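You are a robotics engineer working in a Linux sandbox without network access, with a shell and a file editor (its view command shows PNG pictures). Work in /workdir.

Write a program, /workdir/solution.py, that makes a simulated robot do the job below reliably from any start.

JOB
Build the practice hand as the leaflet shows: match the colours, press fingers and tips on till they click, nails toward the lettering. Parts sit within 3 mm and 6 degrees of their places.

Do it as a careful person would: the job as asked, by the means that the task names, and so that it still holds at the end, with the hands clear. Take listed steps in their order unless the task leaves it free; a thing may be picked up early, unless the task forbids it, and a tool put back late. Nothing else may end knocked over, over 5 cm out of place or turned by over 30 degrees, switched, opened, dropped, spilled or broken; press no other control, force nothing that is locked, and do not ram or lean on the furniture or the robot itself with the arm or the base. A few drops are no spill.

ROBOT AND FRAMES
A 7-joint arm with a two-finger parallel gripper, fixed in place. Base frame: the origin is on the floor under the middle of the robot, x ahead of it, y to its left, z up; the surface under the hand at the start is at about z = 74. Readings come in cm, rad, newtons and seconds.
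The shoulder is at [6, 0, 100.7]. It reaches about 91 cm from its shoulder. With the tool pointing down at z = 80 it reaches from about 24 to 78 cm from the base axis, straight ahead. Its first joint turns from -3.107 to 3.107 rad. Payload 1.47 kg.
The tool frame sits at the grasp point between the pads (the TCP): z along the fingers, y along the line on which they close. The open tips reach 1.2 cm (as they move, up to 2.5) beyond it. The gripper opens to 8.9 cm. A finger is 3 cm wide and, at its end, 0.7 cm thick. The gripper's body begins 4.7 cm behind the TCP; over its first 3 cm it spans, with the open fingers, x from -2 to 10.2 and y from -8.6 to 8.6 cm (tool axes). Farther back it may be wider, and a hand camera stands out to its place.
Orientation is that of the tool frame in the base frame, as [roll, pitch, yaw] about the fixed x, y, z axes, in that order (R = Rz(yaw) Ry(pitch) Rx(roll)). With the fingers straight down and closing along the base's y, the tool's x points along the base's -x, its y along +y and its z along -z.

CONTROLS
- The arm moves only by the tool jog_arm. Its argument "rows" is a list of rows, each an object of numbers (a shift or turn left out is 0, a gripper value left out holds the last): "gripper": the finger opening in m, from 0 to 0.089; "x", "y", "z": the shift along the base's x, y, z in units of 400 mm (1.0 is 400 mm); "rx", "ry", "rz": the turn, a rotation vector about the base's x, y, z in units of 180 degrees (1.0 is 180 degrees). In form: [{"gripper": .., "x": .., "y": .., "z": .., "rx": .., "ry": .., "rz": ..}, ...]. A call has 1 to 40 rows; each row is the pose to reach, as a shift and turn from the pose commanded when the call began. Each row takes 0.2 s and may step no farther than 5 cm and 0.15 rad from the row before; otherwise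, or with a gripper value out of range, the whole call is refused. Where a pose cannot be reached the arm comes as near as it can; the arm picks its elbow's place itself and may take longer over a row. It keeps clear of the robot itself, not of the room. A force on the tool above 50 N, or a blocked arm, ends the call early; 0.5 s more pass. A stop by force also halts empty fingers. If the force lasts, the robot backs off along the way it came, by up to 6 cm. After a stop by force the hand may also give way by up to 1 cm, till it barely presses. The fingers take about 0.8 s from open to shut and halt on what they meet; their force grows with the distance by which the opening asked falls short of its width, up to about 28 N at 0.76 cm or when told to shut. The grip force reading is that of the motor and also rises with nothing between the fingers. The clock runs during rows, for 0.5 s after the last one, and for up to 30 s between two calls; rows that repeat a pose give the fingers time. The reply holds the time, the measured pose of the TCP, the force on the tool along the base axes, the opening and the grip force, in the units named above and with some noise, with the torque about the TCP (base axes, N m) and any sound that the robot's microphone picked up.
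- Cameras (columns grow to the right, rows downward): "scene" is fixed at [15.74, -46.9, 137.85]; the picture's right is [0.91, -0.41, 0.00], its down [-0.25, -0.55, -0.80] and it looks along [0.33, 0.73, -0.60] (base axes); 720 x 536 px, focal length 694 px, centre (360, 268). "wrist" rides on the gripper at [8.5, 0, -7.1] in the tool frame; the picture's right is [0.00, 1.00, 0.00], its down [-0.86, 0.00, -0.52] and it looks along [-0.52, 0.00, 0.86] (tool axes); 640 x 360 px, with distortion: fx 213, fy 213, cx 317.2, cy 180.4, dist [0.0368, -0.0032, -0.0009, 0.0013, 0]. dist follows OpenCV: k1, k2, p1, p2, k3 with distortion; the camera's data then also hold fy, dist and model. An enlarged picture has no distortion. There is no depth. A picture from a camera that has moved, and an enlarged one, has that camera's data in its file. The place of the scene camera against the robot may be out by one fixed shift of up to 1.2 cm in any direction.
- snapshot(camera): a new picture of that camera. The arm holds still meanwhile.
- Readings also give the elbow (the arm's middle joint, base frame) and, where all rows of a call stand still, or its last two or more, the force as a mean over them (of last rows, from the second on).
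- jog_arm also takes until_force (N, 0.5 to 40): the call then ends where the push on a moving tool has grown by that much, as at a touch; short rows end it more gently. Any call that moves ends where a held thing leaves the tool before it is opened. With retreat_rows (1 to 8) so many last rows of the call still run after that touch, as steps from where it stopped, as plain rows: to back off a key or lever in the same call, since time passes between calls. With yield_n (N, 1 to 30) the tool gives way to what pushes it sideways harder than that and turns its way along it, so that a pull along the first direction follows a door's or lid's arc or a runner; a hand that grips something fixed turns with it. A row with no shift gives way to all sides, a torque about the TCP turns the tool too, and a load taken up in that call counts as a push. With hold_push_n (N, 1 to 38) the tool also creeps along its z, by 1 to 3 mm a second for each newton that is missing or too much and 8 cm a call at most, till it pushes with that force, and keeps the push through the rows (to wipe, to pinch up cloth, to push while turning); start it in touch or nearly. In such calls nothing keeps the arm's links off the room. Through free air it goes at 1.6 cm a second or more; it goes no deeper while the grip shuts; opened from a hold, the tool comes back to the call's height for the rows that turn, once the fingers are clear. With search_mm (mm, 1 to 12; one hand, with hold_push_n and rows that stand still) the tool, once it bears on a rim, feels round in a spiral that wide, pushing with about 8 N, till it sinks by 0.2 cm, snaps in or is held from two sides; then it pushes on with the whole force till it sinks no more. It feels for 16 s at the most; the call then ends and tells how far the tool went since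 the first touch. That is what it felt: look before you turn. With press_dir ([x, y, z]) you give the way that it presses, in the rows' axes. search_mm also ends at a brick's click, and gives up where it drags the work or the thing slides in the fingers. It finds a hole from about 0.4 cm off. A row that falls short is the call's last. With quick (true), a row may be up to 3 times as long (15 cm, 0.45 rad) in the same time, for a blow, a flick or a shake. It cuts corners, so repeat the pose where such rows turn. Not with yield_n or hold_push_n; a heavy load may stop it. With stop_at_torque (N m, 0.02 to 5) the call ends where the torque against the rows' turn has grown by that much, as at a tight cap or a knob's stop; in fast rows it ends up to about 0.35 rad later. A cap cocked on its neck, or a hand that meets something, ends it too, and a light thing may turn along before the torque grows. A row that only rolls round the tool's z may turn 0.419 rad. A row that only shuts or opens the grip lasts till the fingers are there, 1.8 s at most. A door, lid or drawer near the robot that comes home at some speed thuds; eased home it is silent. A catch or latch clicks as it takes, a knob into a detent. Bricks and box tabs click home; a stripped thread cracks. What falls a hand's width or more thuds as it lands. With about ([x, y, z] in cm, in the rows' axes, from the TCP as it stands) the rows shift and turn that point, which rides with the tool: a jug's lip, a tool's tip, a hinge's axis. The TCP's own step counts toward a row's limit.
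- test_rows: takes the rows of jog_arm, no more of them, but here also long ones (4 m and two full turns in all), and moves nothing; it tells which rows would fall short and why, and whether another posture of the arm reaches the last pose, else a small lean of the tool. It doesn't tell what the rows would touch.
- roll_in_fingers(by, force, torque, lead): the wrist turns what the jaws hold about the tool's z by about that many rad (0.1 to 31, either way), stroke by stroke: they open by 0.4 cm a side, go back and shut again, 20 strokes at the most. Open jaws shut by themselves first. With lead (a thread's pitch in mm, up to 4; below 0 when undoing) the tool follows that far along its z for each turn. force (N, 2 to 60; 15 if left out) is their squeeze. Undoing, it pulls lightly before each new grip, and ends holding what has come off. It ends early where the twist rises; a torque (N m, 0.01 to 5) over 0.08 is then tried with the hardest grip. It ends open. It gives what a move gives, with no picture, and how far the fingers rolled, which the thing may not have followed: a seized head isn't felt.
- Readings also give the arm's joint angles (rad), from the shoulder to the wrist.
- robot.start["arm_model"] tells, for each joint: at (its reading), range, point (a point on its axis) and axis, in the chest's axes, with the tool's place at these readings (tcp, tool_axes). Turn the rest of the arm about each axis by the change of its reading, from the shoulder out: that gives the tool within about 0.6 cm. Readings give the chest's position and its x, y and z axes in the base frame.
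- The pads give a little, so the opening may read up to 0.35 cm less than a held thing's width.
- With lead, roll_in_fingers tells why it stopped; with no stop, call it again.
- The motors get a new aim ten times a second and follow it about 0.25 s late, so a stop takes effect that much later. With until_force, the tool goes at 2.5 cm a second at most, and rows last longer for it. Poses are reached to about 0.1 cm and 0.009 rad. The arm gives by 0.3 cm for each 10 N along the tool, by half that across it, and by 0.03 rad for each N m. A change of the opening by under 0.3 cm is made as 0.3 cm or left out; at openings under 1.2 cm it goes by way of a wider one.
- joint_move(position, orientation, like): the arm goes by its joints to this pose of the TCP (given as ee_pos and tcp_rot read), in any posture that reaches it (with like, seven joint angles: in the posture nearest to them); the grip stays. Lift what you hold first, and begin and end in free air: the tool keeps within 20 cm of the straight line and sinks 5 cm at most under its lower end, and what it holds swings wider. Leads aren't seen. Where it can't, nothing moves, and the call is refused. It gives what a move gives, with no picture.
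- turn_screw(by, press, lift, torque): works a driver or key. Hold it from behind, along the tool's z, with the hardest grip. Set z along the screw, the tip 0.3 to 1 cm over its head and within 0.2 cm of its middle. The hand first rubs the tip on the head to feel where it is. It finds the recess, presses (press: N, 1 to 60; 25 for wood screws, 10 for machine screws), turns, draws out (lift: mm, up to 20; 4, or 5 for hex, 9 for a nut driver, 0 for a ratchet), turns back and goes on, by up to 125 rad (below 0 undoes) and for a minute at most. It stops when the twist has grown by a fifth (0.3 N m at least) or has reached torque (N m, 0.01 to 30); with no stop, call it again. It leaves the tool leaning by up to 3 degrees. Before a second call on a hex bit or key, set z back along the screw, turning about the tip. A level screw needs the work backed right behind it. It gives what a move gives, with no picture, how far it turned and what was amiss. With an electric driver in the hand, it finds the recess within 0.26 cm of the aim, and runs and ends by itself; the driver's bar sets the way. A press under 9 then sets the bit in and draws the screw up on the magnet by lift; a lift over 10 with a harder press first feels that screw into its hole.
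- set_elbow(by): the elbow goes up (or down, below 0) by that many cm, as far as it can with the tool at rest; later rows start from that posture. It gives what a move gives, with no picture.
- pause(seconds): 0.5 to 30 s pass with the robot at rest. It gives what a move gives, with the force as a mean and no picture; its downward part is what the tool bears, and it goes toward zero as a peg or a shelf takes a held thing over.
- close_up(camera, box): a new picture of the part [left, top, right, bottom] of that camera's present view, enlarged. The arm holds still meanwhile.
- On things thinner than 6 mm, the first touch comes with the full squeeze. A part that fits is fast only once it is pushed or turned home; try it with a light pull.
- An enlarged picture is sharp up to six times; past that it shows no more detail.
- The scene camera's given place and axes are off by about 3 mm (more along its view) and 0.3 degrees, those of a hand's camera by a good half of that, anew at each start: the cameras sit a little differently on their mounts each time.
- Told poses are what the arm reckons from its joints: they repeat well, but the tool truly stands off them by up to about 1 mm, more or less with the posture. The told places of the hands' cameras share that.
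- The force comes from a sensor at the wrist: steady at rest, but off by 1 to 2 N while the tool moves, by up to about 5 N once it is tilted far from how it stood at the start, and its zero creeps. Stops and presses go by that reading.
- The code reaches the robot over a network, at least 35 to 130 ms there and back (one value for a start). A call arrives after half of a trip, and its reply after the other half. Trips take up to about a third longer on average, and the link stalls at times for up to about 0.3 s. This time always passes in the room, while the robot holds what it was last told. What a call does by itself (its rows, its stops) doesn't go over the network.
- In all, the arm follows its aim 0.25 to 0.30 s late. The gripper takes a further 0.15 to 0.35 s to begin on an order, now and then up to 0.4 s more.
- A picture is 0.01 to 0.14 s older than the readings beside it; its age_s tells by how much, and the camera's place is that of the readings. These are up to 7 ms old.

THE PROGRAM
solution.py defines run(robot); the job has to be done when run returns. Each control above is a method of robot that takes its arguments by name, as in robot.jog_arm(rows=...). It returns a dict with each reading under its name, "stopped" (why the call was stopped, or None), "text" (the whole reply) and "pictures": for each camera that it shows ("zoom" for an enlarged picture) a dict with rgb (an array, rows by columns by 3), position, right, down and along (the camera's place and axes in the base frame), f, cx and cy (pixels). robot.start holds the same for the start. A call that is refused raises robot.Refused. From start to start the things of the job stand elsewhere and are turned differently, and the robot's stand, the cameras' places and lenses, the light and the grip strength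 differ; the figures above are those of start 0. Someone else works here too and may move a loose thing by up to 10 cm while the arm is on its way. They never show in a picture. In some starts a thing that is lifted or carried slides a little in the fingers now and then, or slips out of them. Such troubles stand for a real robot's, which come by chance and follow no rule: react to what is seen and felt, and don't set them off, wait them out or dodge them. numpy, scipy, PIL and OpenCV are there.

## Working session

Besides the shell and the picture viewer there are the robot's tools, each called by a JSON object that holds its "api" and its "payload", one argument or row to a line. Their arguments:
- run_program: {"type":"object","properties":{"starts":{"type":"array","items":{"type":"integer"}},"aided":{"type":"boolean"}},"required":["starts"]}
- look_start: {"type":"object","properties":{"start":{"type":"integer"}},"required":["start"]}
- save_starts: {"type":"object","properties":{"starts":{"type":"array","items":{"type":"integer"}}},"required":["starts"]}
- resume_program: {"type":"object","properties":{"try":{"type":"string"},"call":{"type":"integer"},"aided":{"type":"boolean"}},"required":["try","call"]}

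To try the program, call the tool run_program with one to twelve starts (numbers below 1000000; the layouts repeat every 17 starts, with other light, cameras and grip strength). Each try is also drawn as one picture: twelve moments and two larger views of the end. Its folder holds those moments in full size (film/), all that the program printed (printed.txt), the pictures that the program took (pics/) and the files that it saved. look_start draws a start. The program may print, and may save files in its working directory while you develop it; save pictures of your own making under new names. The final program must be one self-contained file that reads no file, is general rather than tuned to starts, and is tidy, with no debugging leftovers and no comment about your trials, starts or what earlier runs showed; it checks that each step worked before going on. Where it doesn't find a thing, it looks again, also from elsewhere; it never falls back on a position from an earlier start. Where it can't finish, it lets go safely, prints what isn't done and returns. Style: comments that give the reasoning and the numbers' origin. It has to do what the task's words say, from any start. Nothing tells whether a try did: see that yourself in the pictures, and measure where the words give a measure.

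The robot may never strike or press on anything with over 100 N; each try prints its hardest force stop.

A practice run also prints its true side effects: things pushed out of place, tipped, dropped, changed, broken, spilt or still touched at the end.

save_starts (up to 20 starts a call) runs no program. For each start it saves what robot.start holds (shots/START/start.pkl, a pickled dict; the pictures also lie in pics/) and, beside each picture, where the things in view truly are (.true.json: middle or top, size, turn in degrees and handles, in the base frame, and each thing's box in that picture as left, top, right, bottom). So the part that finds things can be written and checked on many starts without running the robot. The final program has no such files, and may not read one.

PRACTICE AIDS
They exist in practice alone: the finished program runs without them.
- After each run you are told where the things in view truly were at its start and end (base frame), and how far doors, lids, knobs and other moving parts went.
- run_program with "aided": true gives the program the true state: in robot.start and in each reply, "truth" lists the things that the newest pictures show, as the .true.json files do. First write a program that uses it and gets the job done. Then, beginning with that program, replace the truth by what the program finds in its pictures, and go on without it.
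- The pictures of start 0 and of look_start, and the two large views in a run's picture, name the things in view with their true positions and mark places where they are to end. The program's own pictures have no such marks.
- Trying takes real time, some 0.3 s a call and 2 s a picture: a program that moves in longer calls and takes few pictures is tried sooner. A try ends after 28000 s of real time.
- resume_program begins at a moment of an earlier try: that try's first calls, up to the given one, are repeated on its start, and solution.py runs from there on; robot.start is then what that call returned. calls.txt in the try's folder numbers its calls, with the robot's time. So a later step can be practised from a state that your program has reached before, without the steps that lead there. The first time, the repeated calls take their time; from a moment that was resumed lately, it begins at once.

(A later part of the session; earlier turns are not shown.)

{"api": "run_program", "payload": {
  "starts": [4,13,15,6],
  "aided": true
}}

```text
start 4: the program ran to its end; ended at 878 s after 821 calls; force stops 0; side effects: none; picture: runs/021_start4/film.png
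truly, at the start (base frame, cm): hand base middle [19.5, 57.7, 76.7], turned -62.0 degrees; wrist ring middle [-0.1, 59.4, 75.3], turned 166.0 degrees; plastic palm middle [4.8, 81.5, 79.8], turned -68.0 degrees; plastic thumb middle [46.1, 28.4, 75.0], turned 59.0 degrees; red nailed fingertip middle [47.1, 34.6, 75.0], turned 109.0 degrees; orange pegged finger middle [42.7, 33.9, 75.7], turned 139.0 degrees; orange nailed fingertip middle [41.8, 25.6, 74.8], turned -42.0 degrees; green pegged finger middle [15.6, 30.6, 74.9], turned -158.0 degrees; green nailed fingertip middle [31.2, 32.1, 75.6], turned 75.0 degrees; blue pegged finger middle [35.9, 38.1, 75.7], turned 59.0 degrees; blue nailed fingertip middle [20.4, 31.7, 74.9], turned 160.0 degrees; purple pegged finger middle [40.7, 36.0, 75.6], turned 57.0 degrees; purple nailed fingertip middle [47.2, 32.5, 74.8], turned 158.0 degrees; parts board middle [35.7, 39.1, 74.8], turned -42.0 degrees
truly, at the end (base frame, cm): hand base middle [19.5, 57.7, 76.7], turned -62.0 degrees; wrist ring middle [19.5, 57.6, 76.5], turned 119.0 degrees; plastic palm middle [18.9, 58.9, 82.2], turned -62.0 degrees; plastic thumb middle [16.6, 63.1, 84.5], turned 174.0 degrees; red nailed fingertip middle [47.1, 34.6, 75.0], turned 110.0 degrees; orange pegged finger middle [14.8, 43.7, 74.9], turned -161.0 degrees; orange nailed fingertip middle [35.9, 29.4, 76.6], turned -105.0 degrees; green pegged finger middle [15.6, 30.5, 74.9], turned -159.0 degrees; green nailed fingertip middle [31.2, 32.1, 75.7], turned 77.0 degrees; blue pegged finger middle [38.9, 35.4, 77.7], turned -103.0 degrees; blue nailed fingertip middle [20.4, 31.7, 74.9], turned 160.0 degrees; purple pegged finger middle [25.3, 36.8, 76.7], turned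 125.0 degrees; purple nailed fingertip middle [18.6, 43.2, 74.8], turned 155.0 degrees; parts board middle [35.7, 39.1, 74.8], turned -42.0 degrees; practice hand leaflet middle [41.0, 72.3, 87.3], turned -53.0 degrees
Giving up: too many tries
Not done: red tip, orange finger, green finger, blue finger, purple finger, orange tip, green tip, blue tip, purple tip

start 13: the program ran to its end; ended at 173 s after 282 calls; force stops 0; side effects: none; picture: runs/021_start13/film.png
truly, at the start (base frame, cm): hand base middle [23.3, 57.8, 76.7], turned 156.0 degrees; wrist ring middle [24.3, 80.1, 75.3], turned 122.0 degrees; plastic palm middle [0.0, 66.9, 75.5], turned 164.0 degrees; plastic thumb middle [53.7, 42.0, 75.0], turned -70.0 degrees; red nailed fingertip middle [52.1, 37.3, 74.9], turned -71.0 degrees; orange pegged finger middle [37.0, 46.1, 75.7], turned -24.0 degrees; orange nailed fingertip middle [41.9, 42.5, 75.6], turned 120.0 degrees; green pegged finger middle [37.0, 35.8, 75.7], turned -31.0 degrees; green nailed fingertip middle [58.1, 40.3, 74.8], turned 75.0 degrees; blue pegged finger middle [60.1, 44.7, 74.9], turned 111.0 degrees; blue nailed fingertip middle [39.0, 53.9, 75.6], turned 178.0 degrees; purple pegged finger middle [32.2, 41.7, 75.6], turned 127.0 degrees; purple nailed fingertip middle [44.4, 44.5, 75.5], turned -60.0 degrees; parts board middle [42.4, 46.7, 74.8], turned -45.0 degrees
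truly, at the end (base frame, cm): hand base middle [23.3, 57.8, 76.7], turned 156.0 degrees; wrist ring middle [24.3, 80.1, 75.3], turned 122.0 degrees; plastic palm middle [0.0, 66.9, 75.5], turned 164.0 degrees; plastic thumb middle [53.7, 42.0, 75.0], turned -70.0 degrees; red nailed fingertip middle [52.1, 37.3, 74.9], turned -71.0 degrees; orange pegged finger middle [37.0, 46.1, 75.7], turned -24.0 degrees; orange nailed fingertip middle [41.9, 42.5, 75.6], turned 120.0 degrees; green pegged finger middle [37.0, 35.8, 75.7], turned -31.0 degrees; green nailed fingertip middle [58.1, 40.3, 74.8], turned 75.0 degrees; blue pegged finger middle [60.1, 44.7, 74.9], turned 111.0 degrees; blue nailed fingertip middle [39.0, 53.9, 75.6], turned 178.0 degrees; purple pegged finger middle [32.2, 41.7, 75.6], turned 127.0 degrees; purple nailed fingertip middle [44.4, 44.5, 75.5], turned -60.0 degrees; practice hand leaflet middle [39.0, 87.9, 87.3], turned -50.0 degrees; parts board middle [11.0, 78.1, 75.2], turned -45.0 degrees; parts board middle [42.4, 46.7, 74.8], turned -45.0 degrees
Trying again: no way to take the ring
Trying again: no way to take the ring
Trying again: no way to take the ring
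Trying again: no way to take the ring
Trying again: no way to take the ring
Trying again: no way to take the ring
Trying again: no way to take the ring
Trying again: no way to take the ring
Trying again: no way to take the ring
Trying again: no way to take the ring
Trying again: no way to take the ring
Trying again: no way to take the ring
Trying again: no way to take the ring
Trying again: no way to take the ring
Trying again: no way to take the ring
Trying again: no way to take the ring
Trying again: no way to take the ring
Trying again: no way to take the ring
Trying again: no way to take the ring
Trying again: no way to take the ring
Trying again: no way to take the ring
Trying again: no way to take the ring
Trying again: no way to take the ring
Trying again: no way to take the ring
Trying again: no way to take the ring
Trying again: no way to take the ring
Trying again: no way to take the ring
Trying again: no way to take the ring
Trying again: no way to take the ring
Trying again: no way to take the ring
Trying again: no way to take the ring
Trying again: no way to take the ring
Trying again: no way to take the ring
Trying again: no way to take the ring
Trying again: no way to take the ring
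Trying again: no way to take the ring
Trying again: no way to take the ring
Trying again: no way to take the ring
Trying again: no way to take the ring
Trying again: no way to take the ring
Trying again: no way to take the ring
Trying again: no way to take the ring
Trying again: no way to take the ring
Trying again: no way to take the ring
Trying again: no way to take the ring
Giving up: too many tries
Not done: ring, palm, red finger, red tip, orange finger, green finger, blue finger, purple finger, orange tip, green tip, blue tip, purple tip

start 15: the program ran to its end; ended at 1046 s after 882 calls; force stops 0; side effects: none; picture: runs/021_start15/film.png
truly, at the start (base frame, cm): hand base middle [21.9, 52.8, 76.7], turned -79.0 degrees; wrist ring middle [17.1, 76.7, 75.5], turned -111.0 degrees; plastic palm middle [12.1, 83.0, 79.8], turned -149.0 degrees; plastic thumb middle [60.7, 35.2, 75.0], turned 180.0 degrees; red nailed fingertip middle [34.4, 32.5, 75.7], turned 79.0 degrees; orange pegged finger middle [50.2, 31.0, 74.9], turned -52.0 degrees; orange nailed fingertip middle [46.4, 47.4, 75.6], turned 26.0 degrees; green pegged finger middle [45.8, 52.6, 75.7], turned -92.0 degrees; green nailed fingertip middle [44.8, 36.2, 75.6], turned 104.0 degrees; blue pegged finger middle [49.6, 25.4, 74.9], turned 139.0 degrees; blue nailed fingertip middle [28.2, 41.7, 74.8], turned -149.0 degrees; purple pegged finger middle [48.9, 21.0, 74.8], turned -97.0 degrees; purple nailed fingertip middle [54.3, 33.4, 74.7], turned 94.0 degrees; parts board middle [11.0, 71.1, 75.2], turned -45.0 degrees
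truly, at the end (base frame, cm): hand base middle [21.9, 52.8, 76.7], turned -79.0 degrees; wrist ring middle [21.9, 52.8, 76.5], turned -79.0 degrees; plastic palm middle [21.6, 54.1, 82.2], turned -79.0 degrees; plastic thumb middle [20.7, 58.9, 84.5], turned -158.0 degrees; red nailed fingertip middle [20.6, 58.9, 86.8], turned -79.0 degrees; orange pegged finger middle [50.2, 31.0, 74.9], turned -52.0 degrees; orange nailed fingertip middle [46.4, 47.4, 75.7], turned 27.0 degrees; green pegged finger middle [45.8, 52.6, 75.7], turned -90.0 degrees; green nailed fingertip middle [39.4, 28.6, 76.6], turned -135.0 degrees; blue pegged finger middle [33.5, 48.2, 76.9], turned -73.0 degrees; blue nailed fingertip middle [28.2, 41.7, 74.8], turned -149.0 degrees; purple pegged finger middle [47.0, 24.1, 75.9], turned -152.0 degrees; purple nailed fingertip middle [33.5, 54.1, 75.8], turned 102.0 degrees; parts board middle [42.4, 39.6, 74.8], turned -45.0 degrees
Trying again: too little room to take the orange finger that way
Giving up: too many tries
Not done: orange finger, green finger, blue finger, purple finger, orange tip, green tip, blue tip, purple tip

start 6: the program ran to its end; ended at 1175 s after 971 calls; force stops 25, the hardest at 84 N; side effects: ph palm is still touched; ph thumb is still touched; picture: runs/021_start6/film.png
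truly, at the start (base frame, cm): hand base middle [22.0, 59.6, 76.7], turned 39.0 degrees; wrist ring middle [9.1, 72.1, 75.5], turned 74.0 degrees; plastic palm middle [17.3, 77.3, 79.8], turned 168.0 degrees; plastic thumb middle [42.8, 44.4, 75.8], turned -112.0 degrees; red nailed fingertip middle [50.0, 38.0, 75.0], turned 1.0 degrees; orange pegged finger middle [32.6, 42.2, 75.7], turned -2.0 degrees; orange nailed fingertip middle [34.1, 34.4, 75.6], turned -19.0 degrees; green pegged finger middle [25.3, 42.0, 75.7], turned -77.0 degrees; green nailed fingertip middle [38.8, 45.5, 75.6], turned -144.0 degrees; blue pegged finger middle [45.9, 32.5, 74.9], turned 35.0 degrees; blue nailed fingertip middle [30.6, 50.1, 74.9], turned -121.0 degrees; purple pegged finger middle [54.2, 38.9, 74.8], turned -133.0 degrees; purple nailed fingertip middle [53.0, 34.5, 74.8], turned 15.0 degrees; parts board middle [38.9, 43.1, 74.8], turned -45.0 degrees
truly, at the end (base frame, cm): hand base middle [22.0, 59.6, 76.7], turned 39.0 degrees; wrist ring middle [22.0, 59.6, 76.5], turned 39.0 degrees; plastic palm middle [31.6, 51.7, 79.3], turned 116.0 degrees; plastic thumb middle [30.8, 51.6, 84.6], turned -123.0 degrees; red nailed fingertip middle [29.2, 53.2, 85.3], turned 170.0 degrees; orange pegged finger middle [27.3, 55.3, 83.3], turned 23.0 degrees; orange nailed fingertip middle [24.9, 57.5, 84.4], turned 111.0 degrees; green pegged finger middle [26.5, 56.4, 81.4], turned 10.0 degrees; green nailed fingertip middle [23.7, 58.9, 82.7], turned 121.0 degrees; blue pegged finger middle [26.4, 56.8, 79.2], turned 26.0 degrees; blue nailed fingertip middle [23.9, 59.2, 80.4], turned 117.0 degrees; purple pegged finger middle [26.7, 56.9, 76.9], turned -60.0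 degrees; purple nailed fingertip middle [24.8, 58.7, 77.8], turned 99.0 degrees; parts board middle [40.5, 41.7, 74.8], turned -43.0 degrees; practice hand leaflet middle [46.0, 75.5, 87.3], turned -41.0 degrees; parts board middle [8.9, 75.7, 75.2], turned -41.0 degrees
asured one
Trying again: stopped in row 2: the force on the tool passed its limit at 64 N (the readings are from after the stop); the commanded pose is now the measured one
Trying again: stopped in row 2: the force on the tool passed its limit at 66 N (the readings are from after the stop); the commanded pose is now the measured one
Trying again: stopped in row 2: the force on the tool passed its limit at 66 N (the readings are from after the stop); the commanded pose is now the measured one
Trying again: stopped in row 2: the force on the tool passed its limit at 64 N (the readings are from after the stop); the commanded pose is now the measured one
Trying again: stopped in row 2: the force on the tool passed its limit at 65 N (the readings are from after the stop); the commanded pose is now the measured one
Trying again: stopped in row 2: the force on the tool passed its limit at 65 N (the readings are from after the stop); the commanded pose is now the measured one
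Trying again: stopped in row 2: the force on the tool passed its limit at 63 N (the readings are from after the stop); the commanded pose is now the measured one
Trying again: stopped in row 2: the force on the tool passed its limit at 64 N (the readings are from after the stop); the commanded pose is now the measured one
Trying again: stopped in row 2: the force on the tool passed its limit at 63 N (the readings are from after the stop); the commanded pose is now the measured one
Trying again: stopped in row 2: the force on the tool passed its limit at 64 N (the readings are from after the stop); the commanded pose is now the measured one
Trying again: stopped in row 2: the force on the tool passed its limit at 64 N (the readings are from after the stop); the commanded pose is now the measured one
Trying again: stopped in row 2: the force on the tool passed its limit at 61 N (the readings are from after the stop); the commanded pose is now the measured one
Giving up: too many tries
While withdrawing: stopped in row 2: the force on the tool passed its limit at 63 N (the readings are from after the stop); the commanded pose is now the measured one
While withdrawing: stopped in row 2: the force on the tool passed its limit at 63 N (the readings are from after the stop); the commanded pose is now the measured one
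While withdrawing: stopped in row 2: the force on the tool passed its limit at 63 N (the readings are from after the stop); the commanded pose is now the measured one
Not done: red tip
```

```bash
cd /workdir; wc -l src/*.py; ls runs | tail -20
```

```text
    83 src/a_head.py
   208 src/b_shapes.py
   246 src/c_vision.py
   256 src/d_find.py
    61 src/e_arm.py
   119 src/f_robot.py
   184 src/g_room.py
   339 src/h_plan.py
   219 src/i_scout.py
   343 src/j_build.py
  2058 total
008_start0
011_start0
011_start9
012_start0
013_start0
013_start9
014_start0
014_start9
015_start9
016_start0
016_start9
017_start0
018_start0
019_start0
019_start9
020_start9
021_start13
021_start15
021_start4
021_start6
```

```bash
cd /workdir; cat src/j_build.py
```

```text
# ---------------------------------------------------------------- building

def in_jaws(part, tool, held, play=0.0):
    """A prior for a held part.  The pads keep it square to them, but a round part may have
    rolled.  The camera can't tell a shift along the fingers from one across the pads; the
    first is known from the floor, unless the part has slid by about play cm."""
    back, pinch = inverse(tool), carry(inverse(held), 1.5 * Z)

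    def prior(pose):
        moved = carry(back @ pose, pinch) - 1.5 * Z
        turned = np.degrees(cv2.Rodrigues((back @ pose @ inverse(held))[:3, :3])[0][:, 0])
        rolled = turned @ held[:3, 2] * (part.kind in ("finger", "tip"))
        turned = (turned - rolled * held[:3, 2]) / [1, 1 + 20 * play, 1]
        return np.hstack([moved / [0.15, 0.12, 0.03 + play], turned, rolled / 8])
    return prior


class Builder(Scout):
    """Takes the parts and puts them together."""
    # The chamfers catch 1.5 mm.  After a miss the aim is varied (cm, along the tool's x and y);
    # x comes first, as the camera tells it least well.
    AIMS = ((0, 0), (0, 0), (0.15, 0), (-0.15, 0), (0, 0.15), (0, -0.15), (0.3, 0), (-0.3, 0))
    ASKEW = 4.0       # degrees: the task allows a nail 6, and the pictures are good to 2
    PALM_PLAY = 2.0   # degrees to either side, from the slot's clearance on the post

    def grips(self):
        """Whether the opening fits the held part; the pads give by up to 0.35 cm."""
        return -0.6 < self.arm.opening - self.grasp.width < 0.35

    def check_grip(self, play):
        """Measures how the part sits in the jaws.  If it is more than play cm from where it
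        should be, it has slid: it is then to be set down and taken anew, not fitted."""
        arm, part, grasp = self.arm, self.holds, self.grasp
        arm.settle()
        if not self.grips():
            raise Trouble(f"the {part.name} is not in the jaws")
        guess = arm.tool @ grasp.held
        view = self.close_view(part, guess)
        view.shaded = 0.5           # between the jaws the colours are dim
        pose, quality = fit(part.solid, guess, [view], in_jaws(part, arm.tool, grasp.held),
                            reaches=(0.25, 0.2, 0.12, 0.1, 0.08))
        TRACE("held", part, pose, quality, guess, views=[view])
        if quality < 0.7 or np.linalg.norm(part.centre(pose) - part.centre(guess)) > play:
            slid, better = fit(part.solid, guess, [view], in_jaws(part, arm.tool, grasp.held, 0.4),
                               reaches=(0.9, 0.7, 0.5, 0.35, 0.2, 0.12, 0.08))
            TRACE("held", part, slid, better, guess, views=[view])
            if better > quality + 0.1:
                pose, quality = slid, better
            part.doubts += 1
            if grasp.use == "fit" and part.doubts <= 3:
                grasp = grasp._replace(use="shift")
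        self.grasp = grasp._replace(held=inverse(arm.tool) @ pose) if quality > self.SURE else grasp

    def let_go(self):
        """Opens the jaws a little, notes where the part is and draws the hand up from it."""
        part, grasp = self.holds, self.grasp
        part.pose, part.misses = self.arm.tool @ grasp.held, []
        self.holds = self.grasp = None
        self.arm.grip(max(self.arm.opening, grasp.width) + 1.0)
        self.rise(self.world.clutter(), 2)

    def close_on(self, part, grasp):
        """Comes down on a part from straight over it, and grips it."""
        arm = self.arm
        self.move(self.plan.above(grasp.tool, grasp.opening, None, self.world.clutter(), 2),
                  opening=grasp.opening)
        arm.jog(grasp.tool, step=0.5, until_force=self.TOUCH)
        if arm.reply["stopped"]:
            if arm.tool[2, 3] - grasp.tool[2, 3] > 0.25:
                raise Trouble(f"the hand touched something over the {part.name}")
            arm.jog(shift(0.08 * Z) @ arm.tool)         # off the floor
        arm.grip(0.0)
        held = inverse(arm.tool) @ grasp.tool @ grasp.held
        held[1, 3] = grasp.held[1, 3]           # the jaws centre it
        self.holds, self.grasp = part, grasp._replace(held=held)
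        if not self.grips():
            self.holds = self.grasp = None
            arm.grip(grasp.opening)
            raise Trouble(f"the jaws missed the {part.name}")

    def take(self, part, uses=("fit", "stand", "shift")):
        """Picks a part up; tells whether there was room to."""
        plan, world = self.plan, self.world
        grasp = plan.grasp(part, uses=uses)
        self.look_over(part, heading(-grasp.tool[:3, 0]) if grasp else plan.bearing(part.centre()) + 180)
        grasp = plan.grasp(part, uses=uses, like=grasp and grasp.tool)
        if grasp is None:
            return False
        TRACE("grasp", part, grasp)
        try:
            self.arm.grip(grasp.opening)
            self.hover(grasp.tool, grasp.joints, 2)
            # From here the camera sees the part from the side, which shows its nail best.
            if not self.confirm(part, [self.close_view(part)], world.on_floor(part, part.pose, 0.06)):
                raise Trouble(f"the {part.name} has moved")
            better = plan.grasp(part, uses=(grasp.use,), like=grasp.tool, within=25)
            if better is None:
                raise Trouble(f"too little room to take the {part.name} that way")
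            grasp = better
            TRACE("grasp", part, grasp)
            self.close_on(part, grasp)
        except Trouble:
            part.misses.append(grasp.tool)
            raise
        part.pose = None
        self.rise(world.clutter(), 2)
        self.check_grip(0.3)
        return True

    def make_room(self, part):
        """Picks up a loose part that is in the way of another."""
        loose = [other for other in self.world.parts if other is not part and not other.built
                 and other.pose is not None and np.linalg.norm(other.centre() - part.centre()) < 14]
        for other in sorted(loose, key=lambda other: np.linalg.norm(other.centre() - part.centre())):
            if self.plan.grasp(other, uses=("stand", "shift")) and self.take(other, ("stand", "shift")):
                return
        raise Trouble(f"no way to take the {part.name}")

    def set_down(self):
        """Puts the held part on a free place, upright if that is what it was taken for."""
        arm, part = self.arm, self.holds
        landing = self.plan.landing(part, self.grasp._replace(tool=arm.tool))
        if landing is None:
            raise Trouble(f"no place for the {part.name}")
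        tool, joints = landing
        wanted = tool @ self.grasp.held
        self.hover(tool, joints, 2)
        self.check_grip(0.3)
        tool = wanted @ inverse(self.grasp.held)
        self.approach(shift(1.5 * Z) @ tool)
        arm.jog(shift(-1.5 * Z) @ tool, step=0.3, until_force=self.TOUCH - 1)
        TRACE("set down", arm.tool[:3, 3] - tool[:3, 3])
        self.let_go()
        part.pose = shift(-self.world.gap(part, part.pose) * Z) @ part.pose

    def aim(self, part):
        """Brings the held part over its post or peg.  Returns the tool's pose that seats it, or
        None if the part has to be taken anew."""
        arm, world = self.arm, self.world
        host, depth = world.host(part), world.depth(part)

        def seat():
            seats = self.plan.seats(part, self.grasp.held, world.clutter(), 0.12)
            if not seats:
                self.grasp = self.grasp._replace(use="shift")
                raise Trouble(f"the seat of the {part.name} is out of reach")
            return seats[0]

        def top():
            return carry(world.seat(part), depth * Z)

        # First from straight above, where an error of height does no harm.
        self.face(top(), heading(-seat()[0][:3, 0]), 0, 15, 4, world.things())
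        if not self.confirm(world.base, [arm.view(world.base.centre(), 10)], world.on_seat(world.base, 0.15)):
            self.seek(world.base, world.base.centre())
            raise Trouble("the base has moved")
        self.confirm(host, [arm.view(top(), 3.5 if host.kind == "finger" else 6.5)], world.on_seat(host, 0.2))
        # Then with the part and its place in one picture, so that the camera's errors cancel.
        self.hover(*seat(), depth + 1.4)
        self.check_grip(0.15)
        view = arm.view(top(), 3.5 if host.kind == "finger" else 5)
        if not self.confirm(host, [view], world.on_seat(host, 0.06), self.GONE):
            host.right = False
            raise Trouble(f"the {host.name} has moved")
        return seat()[0] if self.grasp.use == "fit" else None

    def height(self):
        """How far the held part is over its seat."""
        return (self.arm.tool @ self.grasp.held)[2, 3] - self.world.seat(self.holds)[2, 3]

    def slide_on(self, part, tool):
        """Lowers the held part onto its post or peg, till it has surely caught."""
        arm, depth = self.arm, self.world.depth(part)
        goal = tool @ shift(*self.AIMS[part.jams % len(self.AIMS)], 0)
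        over = shift((depth + 0.3) * Z) @ goal
        self.approach(over)
        arm.settle()
        arm.jog(over, shift(-0.3 * Z) @ goal, step=0.3, until_force=self.TOUCH + 1)
        TRACE("slid", arm.tool[:3, 3] - tool[:3, 3])
        # A tip sits tight from 2.5 mm on, and a chamfer takes a push too.  On the flat top of
        # the peg a push would only twist the part in the jaws.
        if depth - 0.35 < self.height() < depth - 0.02:
            arm.push(12)
            TRACE("pushed", 12, arm.tool[:3, 3] - tool[:3, 3])
        if self.height() > depth - 0.35 or not self.grips():
            part.jams += 1
            arm.jog(shift((depth + 1 - self.height()) * Z) @ arm.tool, step=0.5)
            raise Trouble(f"the {part.name} does not go on")

    def press(self, part):
        """Pushes the held part home, harder step by step, and eases off again.  Ring and palm
        only slide; fingers and tips click at 35 N at the most."""
        arm, clicks = self.arm, part.kind in ("finger", "tip")

        def home():
            return arm.clicks > 0 if clicks else self.height() < 0.25

        for newtons in (14, 20, 26, 32, 38, 38) if clicks else (8, 16):
            # The palm tips on its post under the load, which lowers the outer pegs by 5 mm.
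            if not home() and self.height() > -0.9:
                arm.push(newtons)
                TRACE("pushed", newtons, (arm.tool @ self.grasp.held - self.world.seat(part))[:3, 3], arm.clicks)
        if arm.reply["wrist_force"][2] > 6:
            arm.push(3, 8)
        TRACE("eased", (arm.tool @ self.grasp.held - self.world.seat(part))[:3, 3], arm.clicks)
        part.home = home()
        if self.height() < -0.7 and not (clicks and part.home):
            self.grasp = self.grasp._replace(use="shift")
            raise Trouble(f"the {part.name} has missed its place")

    def mount(self):
        """Puts the held part on its seat."""
        part = self.holds
        tool = self.aim(part)
        if tool is not None:
            self.arm.clicks = 0
            self.slide_on(part, tool)
            self.press(part)
            self.let_go()
            part.pose, part.built = self.world.seat(part), True

    def inspect(self, part):
        """Makes sure that a part is on its seat; one that is not counts as loose again."""
        world = self.world
        for turned in (0, 70, 140):
            if turned or not in_sight(part, self.close_view(part), []):
                self.face(part.centre(), heading(-self.arm.tool[:3, 0]) + turned, 36,
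                          11 + 2 * part.solid.radius, 10, world.things(part))
            if self.confirm(part, [self.close_view(part)], world.on_seat(part, 0.12), 0.5):
                TRACE("seated", part)
                off = inverse(world.seat(part)) @ part.pose
                if np.linalg.norm(off[:2, 3]) < 0.4 and angle(off[:3, 2], Z) < 6:
                    return
        if part is world.base:
            return self.seek(part, part.centre())
        part.built = part.home = False
        raise Trouble(f"the {part.name} is not on its seat")

    def reseat(self, part):
        """Grips a part on its seat again, turns its nail right and presses it home."""
        arm, world = self.arm, self.world
        grasp = self.plan.regrip(part)
        if grasp is None:
            raise Trouble(f"no way to grip the {part.name} again")
        self.rise(world.clutter(), 2)
        arm.grip(grasp.opening)
        self.hover(grasp.tool, grasp.joints, 2)
        self.close_on(part, grasp)
        arm.clicks = int(part.home)
        try:
            wrong = world.askew(part)
            if abs(wrong) > self.ASKEW / 2:
                # The palm goes along as far as its play lets it: turn it back afterwards.
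                play = np.sign(wrong) * self.PALM_PLAY
                for degrees in (-wrong - play, play):
                    arm.jog(nudge(arm.aim, np.radians([0, 0, 0, 0, 0, degrees]), part.pose[:3, 3]),
                            stop_at_torque=0.4)
            self.press(part)
        finally:
            self.let_go()
            part.pose = world.seat(part)

    def review(self):
        """Looks at the finished hand from the side of the nails, from two places."""
        world = self.world
        tips = [part for part in world.parts if part.kind == "tip"]
        views = []
        for side in (-30, 30):
            self.face(np.mean([tip.centre() for tip in tips], axis=0),
                      heading(world.base.pose[:3, 1]) + side, 36, 17, 10)
            views.append([self.close_view(tip) for tip in tips])
        for tip, pair in zip(tips, zip(*views)):
            tip.right = (self.confirm(tip, pair, world.on_seat(tip, 0.12, 15), 0.5)
                         and abs(world.askew(tip)) < self.ASKEW)
            TRACE("seated", tip)

    def advance(self, part):
        """Does what a part needs next."""
        world = self.world
        for other in world.parts:
            if other.pose is None and other is not self.holds:
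                self.seek(other, self.arm.tool[:3, 3])
        if self.holds and (self.holds is not part or self.grasp.use != "fit"):
            self.set_down()
        elif self.holds:
            self.mount()
        elif not part.built:
            if not self.take(part):
                self.make_room(part)
        else:
            self.inspect(part)
            part.right = part.home and abs(world.askew(part)) < self.ASKEW
            if not part.right:
                self.reseat(part)

    def build(self):
        """Builds the parts in, in the order of the leaflet, and reviews the hand."""
        steps, reviews = Counter(), 0
        while True:
            part = next((part for part in self.world.parts if not part.right), None)
            if part is None and reviews == 3:
                return
            steps[part] += 1
            if steps[part] > 45:        # an untroubled part takes five steps at the most
                raise Trouble("too many tries")
            TRACE("build", part, steps[part])
            try:
                if part:
                    self.advance(part)
                else:
                    reviews += 1
                    self.review()
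                    if all(part.right for part in self.world.parts):
                        return
            except (Trouble, self.arm.robot.Refused) as trouble:
                print(f"Trying again: {trouble}")
                if self.holds and not self.grips():
                    self.holds = self.grasp = None

    def withdraw(self):
        """Sets down what is still in the jaws and takes the hand clear."""
        for attempt in range(3):
            try:
                if self.holds and self.grips():
                    self.set_down()
                self.holds = self.grasp = None
                return self.rise(self.world.clutter(), 10)
            except (Trouble, self.arm.robot.Refused) as trouble:
                print(f"While withdrawing: {trouble}")


def run(robot):
    builder = Builder(robot)
    try:
        builder.survey()
        builder.build()
    except (Trouble, robot.Refused) as trouble:
        print(f"Giving up: {trouble}")
    builder.withdraw()
    undone = [part.name for part in builder.world.parts[1:] if not part.right]
    print("Not done: " + ", ".join(undone) if undone else "The hand is built.")
```

```bash
cd /workdir; cat src/a_head.py src/b_shapes.py src/e_arm.py
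```

```text
"""Builds the practice hand of the leaflet: ring, palm, thumb, its tip, fingers, tips.

Units are cm, degrees and newtons; a pose is a 4 x 4 matrix in the robot's base frame.
"""
import functools
import itertools
from collections import Counter, namedtuple

import cv2
import numpy as np
from scipy.spatial import ConvexHull
from scipy.spatial.transform import Rotation

X, Y, Z = np.eye(3)


# ---------------------------------------------------------------- poses

def turn(axis, degrees):
    """The pose that turns about a unit axis through the origin."""
    return frame(cv2.Rodrigues(np.radians(degrees) * np.asarray(axis, float))[0])


def frame(axes=None, origin=(0, 0, 0)):
    pose = np.eye(4)
    if axes is not None:
        pose[:3, :3] = axes
    pose[:3, 3] = origin
    return pose


def shift(*xyz):
    return frame(origin=xyz[0] if len(xyz) == 1 else xyz)


def inverse(pose):
    return frame(pose[:3, :3].T, -pose[:3, :3].T @ pose[:3, 3])


def carry(pose, points):
    return np.asarray(points, float) @ pose[:3, :3].T + pose[:3, 3]


def unit(vector):
    return vector / np.maximum(np.linalg.norm(vector, axis=-1, keepdims=True), 1e-12)


def rotvec(axes):
    return Rotation.from_matrix(axes[:3, :3]).as_rotvec()


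def heading(vector):
    return np.degrees(np.arctan2(vector[1], vector[0]))


def angle(a, b):
    return np.degrees(np.arccos(np.clip(unit(a) @ unit(b), -1, 1)))


def apart(a, b):
    return np.linalg.norm(a[:3, 3] - b[:3, 3])


def twist(a, b):
    return np.degrees(np.linalg.norm(rotvec(inverse(a) @ b)))


def wrap(degrees):
    return (degrees + 180) % 360 - 180


def nudge(pose, step, about):
    """The pose shifted by step[:3] and turned by the rotation vector step[3:] about a point."""
    return shift(about + step[:3]) @ frame(cv2.Rodrigues(step[3:])[0]) @ shift(-about) @ pose


def upright(origin, yaw):
    return shift(origin) @ turn(Z, yaw)


def lying(origin, towards, roll=0.0):
    """A pose whose z is level and points to the heading; with no roll its -y is on top."""
    return shift(origin) @ turn(Z, towards - 90) @ turn(X, -90) @ turn(Z, roll)


# ---------------------------------------------------------------- shapes

class Solid:
    """A rigid shape: a union of convex pieces (colour, corners), and sharp edges on its faces
    (start, end, the face's normal) that show within its outline.  Its outline is trusted
    from the height lowest up."""

    def __init__(self, pieces, creases=(), lowest=-np.inf):
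        self.lowest = lowest
        self.colours = [colour for colour, _ in pieces]
        self.corners = [np.asarray(corners, float) for _, corners in pieces]
        self.creases = list(creases)
        self.planes = [np.unique(ConvexHull(c).equations.round(4), axis=0).astype(np.float32)
                       for c in self.corners]
        self.balls = [(c.mean(0), np.linalg.norm(c - c.mean(0), axis=1).max())
                      for c in self.corners]
        self.points = np.vstack(self.corners)
        self.middle = (self.points.min(0) + self.points.max(0)) / 2
        self.radius = np.linalg.norm(self.points - self.middle, axis=1).max()

    def contains(self, pose, points):
        local = carry(inverse(pose), points)
        return np.any([np.all(local @ planes[:, :3].T + planes[:, 3] < 0, axis=1)
                       for planes in self.planes], axis=0)

    def cast(self, pose, eye, rays):
        """How far each unit ray goes till it meets the shape, and which piece it meets."""
        eye, rays = carry(inverse(pose), eye), rays @ pose[:3, :3]
        depth, met = np.full(len(rays), np.inf), np.full(len(rays), -1)
        for piece, (planes, (centre, radius)) in enumerate(zip(self.planes, self.balls)):
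            along = rays @ (centre - eye)
            near = np.flatnonzero(np.sum((centre - eye) ** 2) - along ** 2 < radius ** 2)
            if not len(near):
                continue
            slope = rays[near].astype(np.float32) @ planes[:, :3].T
            slope[np.abs(slope) < 1e-7] = 1e-7
            reach = -(planes[:, :3] @ eye + planes[:, 3]).astype(np.float32) / slope
            enter = np.where(slope < 0, reach, -np.inf).max(1)
            leave = np.where(slope > 0, reach, np.inf).min(1)
            hit = (enter < leave) & (enter > 0) & (enter < depth[near])
            depth[near[hit]], met[near[hit]] = enter[hit], piece
        return depth, met


def oval(z, a, b=None, x=0.0, power=2.0, count=24):
    """A level ring of points; a power over 2 makes it squarer than an ellipse."""
    t = np.arange(count) * 2 * np.pi / count
    c, s = (np.sign(v) * np.abs(v) ** (2 / power) for v in (np.cos(t), np.sin(t)))
    return np.column_stack([x + a * c, (a if b is None else b) * s, np.full(count, float(z))])


def block(xs, ys, zs):
    return np.array(list(itertools.product(xs, ys, zs)), float)


def loft(colour, rings):
    return [(colour, np.vstack(pair)) for pair in zip(rings, rings[1:])]


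def rectangle(a, b, z, normal):
    corners = np.array([[a, b, z], [-a, b, z], [-a, -b, z], [a, -b, z]], float)
    return [(corners[i - 1], corners[i], normal) for i in range(4)]


def peg(colour, x, z, radius=None, height=None):
    radius, height = radius or PEG_RADIUS, height or PEG_HEIGHT
    return colour, np.vstack([oval(z, radius, x=x, count=16),
                              oval(z + height - PEG_CHAMFER[1], radius, x=x, count=16),
                              oval(z + height, radius - PEG_CHAMFER[0], x=x, count=16)])


# The kit's sizes, measured in enlarged pictures.  Each part has its origin in the middle of
# its underside and z up as it is built in; the nails and the lettering face -y.
COLOURS = ("red", "orange", "green", "blue", "purple")
PEG_RADIUS, PEG_HEIGHT, PEG_CHAMFER = 0.4, 1.1, (0.11, 0.16)
FINGER_LENGTH = dict(red=2.2, orange=4.2, green=5.4, blue=4.7, purple=2.83)
FINGER_RADII = dict(red=(1.075, 1.0), orange=(0.96, 0.88), green=(0.96, 0.88),
                    blue=(0.96, 0.88), purple=(0.87, 0.81))      # at the foot and at the top
FINGER_SWELL = (-0.02, 0.04)           # off that taper at 0.28 and 0.62 of the length
TIP_RADIUS = dict(red=1.01, orange=0.89, green=0.89, blue=0.89, purple=0.815)
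TIP_PROFILE = ((0.05, 1.0), (1.5, 0.99), (2.11, 0.886), (2.51, 0.66), (2.73, 0.354))
NAIL_OUTLINE = ((0.94, 0.51), (1.2, 0.76), (1.8, 0.725), (2.6, 0.785), (3.22, 0.63), (3.64, 0.32))
NAIL_RISE, NAIL_BEND, NAIL_THICK = 0.1, 0.585, 0.08
PALM_PEGS = dict(red=(-6.2, 5.6), orange=(-3.3, 9.0), green=(-1.1, 9.0),
                 blue=(1.1, 9.0), purple=(3.3, 9.0))              # x and z of their feet
PALM_PROFILE = ((0.0, 2.5, 1.8), (1.2, 2.46, 1.79), (2.3, 2.7, 1.73), (3.5, 3.26, 1.7),
                (5.3, 4.1, 1.6), (7.55, 4.5, 1.45), (9.0, 4.47, 1.13))     # z and the half axes
PALM_POWER = 2.85
STUMP_PROFILE = ((1.87, -2.2, 0.96, 1.14), (3.55, -4.4, 1.6, 1.35), (4.75, -5.48, 1.6, 1.27),
                 (5.6, -6.18, 1.13, 1.1))                         # z, x, and the half axes
RING_SIZE, RING_POWER = (2.9, 2.2, 1.4), 2.6
RING_PROFILE = ((0.0, 0.13), (0.3, 0.0), (1.1, 0.0), (1.4, 0.13))          # z and the inset
SLOT = (1.15, 0.55)
BASE_SIZE, BASE_CROWN = (7.75, 6.2, 1.5), 1.8      # its top is domed
POST, POST_CHAMFER = (1.1, 0.5, 5.4), (0.15, 0.22)
BOARD_THICK = 0.8
# The two boards: half sizes, and their pins' places, radius and height.
BOARDS = (((9.5, 12.5), [(x, y) for x in (-6, 0, 6) for y in (7.8, -2.7)]
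           + [(x, y) for x in (-3, 3) for y in (2.8, -7.2)], 0.35, 0.8),
          ((9.0, 10.0), [(1.0, 4.5)], 0.5, 1.6))


def finger_solid(colour):
    length, (foot, top) = FINGER_LENGTH[colour], FINGER_RADII[colour]
    waist, knuckle = (oval(s * length, foot + (top - foot) * s + swell)
                      for s, swell in zip((0.28, 0.62), FINGER_SWELL))
    return Solid([("skin", np.vstack([oval(0, foot - 0.04), oval(0.05, foot), waist])),
                  ("skin", np.vstack([waist, knuckle, oval(length - 0.05, top),
                                      oval(length, top - 0.04)])),
                  peg(colour, 0, length)])


def tip_solid(colour):
    r = TIP_RADIUS[colour]
    body = np.vstack([oval(0, r - 0.04)] + [oval(z, r * k) for z, k in TIP_PROFILE])

    def nail_line(across):
        return [[across * half * r, -r - NAIL_RISE + inner + NAIL_BEND * r * (across * half) ** 2, z]
                for z, half in NAIL_OUTLINE for inner in (0, NAIL_THICK)]

    return Solid([("skin", body)] + loft(colour, [nail_line(t) for t in np.linspace(-1, 1, 5)]))


def palm_solid():
    return Solid(loft("skin", [oval(z, a, b, power=PALM_POWER, count=32)
                               for z, a, b in PALM_PROFILE])
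                 + loft("skin", [oval(z, a, b, x) for z, x, a, b in STUMP_PROFILE])
                 + [peg(colour, x, z) for colour, (x, z) in PALM_PEGS.items()])


def ring_solid():
    a, b, height = RING_SIZE
    rings = [oval(z, a - inset, b - inset, power=RING_POWER, count=40) for z, inset in RING_PROFILE]
    # The lower half of the polished rim mirrors what the ring lies on.
    return Solid([("gold", np.vstack(rings))], rectangle(*SLOT, height, Z), lowest=height / 2)


def base_solid():
    a, b, height = BASE_SIZE
    x, y, top = POST
    c, drop = POST_CHAMFER
    disc = np.vstack([oval(0, a - 0.3, b - 0.3, count=64), oval(height, a, b, count=64),
                      oval(BASE_CROWN, 0.4 * a, 0.4 * b)])
    post = np.vstack([block((-x, x), (-y, y), (BASE_CROWN, top - drop)),
                      block((c - x, x - c), (c - y, y - c), (top,))])
    return Solid([("black", disc), (None, post)],
                 rectangle(x - c, y - c, top, Z) + rectangle(x, y, top - drop, Z))


def board_solid(half_sizes):
    a, b = half_sizes
    return Solid([("board", block((-a, a), (-b, b), (0, BOARD_THICK)))])


def pins_solid(places, radius, height):
    return Solid([(None, peg(None, x, BOARD_THICK, radius, height)[1] + [0, y, 0]) for x, y in places])


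def leaflet_solid():
    """A tent card with its origin in the middle of its front edge."""
    return Solid([("white", [(x, y, z) for x in (-21, 21) for y, z in ((0, 0), (13.4, 26.5), (19.3, 0))])])


# The jaws in the tool frame, from enlarged pictures: a rubber pad on a plate with a rib behind.
# Each layer: half width, from and to (out from the pad's face), set-back at the tip, rounding.
JAW_LAYERS = ((1.465, 0.0, 0.2, 0.11, 0.28), (1.58, 0.2, 0.7, 0.0, 0.34), (0.8, 0.7, 1.35, 0.95, 0.02))
JAW_LENGTH, JAW_LINK, JAW_PIVOT = 4.1, 5.45, (0.93, -2.95)


def jaw_tip(opening):
    """How far the tips reach beyond the TCP: the jaws swing on parallel links."""
    return JAW_PIVOT[1] + np.sqrt(JAW_LINK ** 2 - (opening / 2 - JAW_PIVOT[0]) ** 2)


def jaws_solid(opening):
    tip, pieces = jaw_tip(opening), []
    for side, (half, inner, outer, back, r) in itertools.product((-1, 1), JAW_LAYERS):
        edge = [(half, tip - JAW_LENGTH)] + [(half - r + r * np.cos(t), tip - back - r + r * np.sin(t))
                                             for t in np.radians([0, 30, 60, 90])]
        pieces.append(("black" if half > 1 else None, [(x * sign, side * (opening / 2 + y), z) for x, z in edge
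                                 for sign in (-1, 1) for y in (inner, outer)]))
    return Solid(pieces, lowest=tip - 2.5)


def hand_pieces(opening):
    """The rest of the hand in the tool frame, as convex pieces with 2 mm to spare."""
    swing = np.degrees(np.arcsin((opening / 2 - JAW_PIVOT[0]) / JAW_LINK))
    tip, half = jaw_tip(opening), opening / 2
    knuckle = carry(shift(0, 3.5, -8.8) @ turn(X, -swing),
                    [[0, -1.5, 0], [0, 1.3, -0.5], [0, 3.0, 4.4], [0, 2.6, 5.2], [0, -1.5, 6.0]])[:, 1:]
    finger = [(half + 0.3, tip - 3.4), (half + 1.9, tip - 3.4), (half + 3.4, tip - 5.2),
              (half + 0.3, tip - 6.0)]
    links = [np.array([(x, side * y, z) for y, z in profile for x in (-1.6, 1.6)])
             for side in (-1, 1) for profile in (knuckle, finger)]
    body = np.vstack([block((-2.3, 2.3), (-5.2, 5.2), (-4.5,)), block((-3.9, 3.9), (-5.2, 5.2), (-15,))])
    box = block((-5.6, -3.0), (-1.8, 1.8), (-7.7, -12.1))
    camera = np.array([(x, y, -z) for x, z in ((7.1, 7.4), (9.5, 6.1), (11.1, 8.8), (8.8, 10.2))
                       for y in (-1.6, 1.6)])
    bracket = np.vstack([block((8.5,), (-1, 1), (-8.3, -10.3)), block((3.0,), (-1, 1), (-12, -14.2))])
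    flange = np.vstack([oval(z, 4.3, 6.2, count=12) for z in (-15, -19)])
    return links + [body, box, camera, bracket, flange]


def knuckles_solid(opening):
    """The links and the body behind the jaws, which hide a part of the hand camera's view."""
    return Solid([(None, piece) for piece in hand_pieces(opening)[:5]])


# ---------------------------------------------------------------- the arm's kinematics

class Chain:
    """The arm's joints, from robot.start["arm_model"]."""
    MAST = 1.7        # rad of the first joint: beyond it the elbow meets the mast on the stand

    def __init__(self, start):
        model = start["arm_model"]
        chest = frame(np.array(start["chest axes"]).T, start["chest position"])
        self.zero = np.array(model["at"])
        self.low, self.high = np.array(model["range"]).T
        self.points = carry(chest, model["point"])
        self.axes = unit(np.array(model["axis"]) @ chest[:3, :3].T)
        self.tool = chest @ frame(Rotation.from_matrix(np.array(model["tool_axes"]).T).as_matrix(),
                                  model["tcp"])
        self.shoulder = self.points[0]

    def forward(self, joints):
        """The tool's pose, and a point on each joint's axis and that axis."""
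        axes, origin = np.eye(3), np.zeros(3)
        points, directions = np.empty((7, 3)), np.empty((7, 3))
        for i, change in enumerate(joints - self.zero):
            points[i], directions[i] = axes @ self.points[i] + origin, axes @ self.axes[i]
            axes = axes @ cv2.Rodrigues(change * self.axes[i])[0]
            origin = points[i] - axes @ self.points[i]
        return frame(axes, origin) @ self.tool, points, directions

    def easy(self, joints, slack=0.0):
        """Whether the elbow is up and bent, the wrist bent the usual way and all joints are off
        their stops.  Between such postures the arm moves without flips."""
        return (joints[0] < self.MAST + slack and abs(joints[2]) < 1.0 and joints[3] > 0.7 - slack
                and abs(joints[4]) < 2.6 and joints[5] > 0.25 - slack and abs(joints[6]) < 2.85 + slack)

    @staticmethod
    def strain(joints):
        """A cost for postures near a stretched elbow, a straight wrist or the wrist's stops."""
        return (0.5 * max(0, 1.0 - joints[3]) + 0.3 * max(0, abs(joints[4]) - 1.2) + 0.5 * max(0, 0.6 - joints[5])
                + 0.02 * abs(joints[6]) + 0.4 * max(0, abs(joints[6]) - 2.2))

    def solve(self, pose, joints, margin=0.06):
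        """Joint angles for a pose, from a first guess on, or None.  The spare freedom goes to
        keeping the elbow up (the third joint near zero) and off the mast."""
        joints = np.array(joints, float)
        for attempt in range(40):
            tool, points, axes = self.forward(joints)
            # 30 cm weigh as much as a radian.
            error = np.append((pose[:3, 3] - tool[:3, 3]) / 30,
                              cv2.Rodrigues(pose[:3, :3] @ tool[:3, :3].T)[0])
            if attempt > 3 + 6 * (joints[0] > self.MAST - 0.2) and np.abs(error).max() < 1e-3:
                return joints
            slope = np.hstack([np.cross(axes, tool[:3, 3] - points) / 30, axes]).T
            back = slope.T @ np.linalg.inv(slope @ slope.T + 1e-3 * np.eye(6))
            wish = np.zeros(7)
            wish[[0, 2]] = -np.array([3 * max(0, joints[0] - self.MAST + 0.2), 0.4 * joints[2]]) * (attempt < 12)
            step = back @ (error - slope @ wish) + wish
            joints += step * min(1, 0.5 / (np.abs(step).max() + 1e-9))
            joints[[4, 6]] = np.radians(wrap(np.degrees(joints[[4, 6]])))
            joints[:6] = np.clip(joints, self.low + margin, self.high - margin)[:6]
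        return None
```

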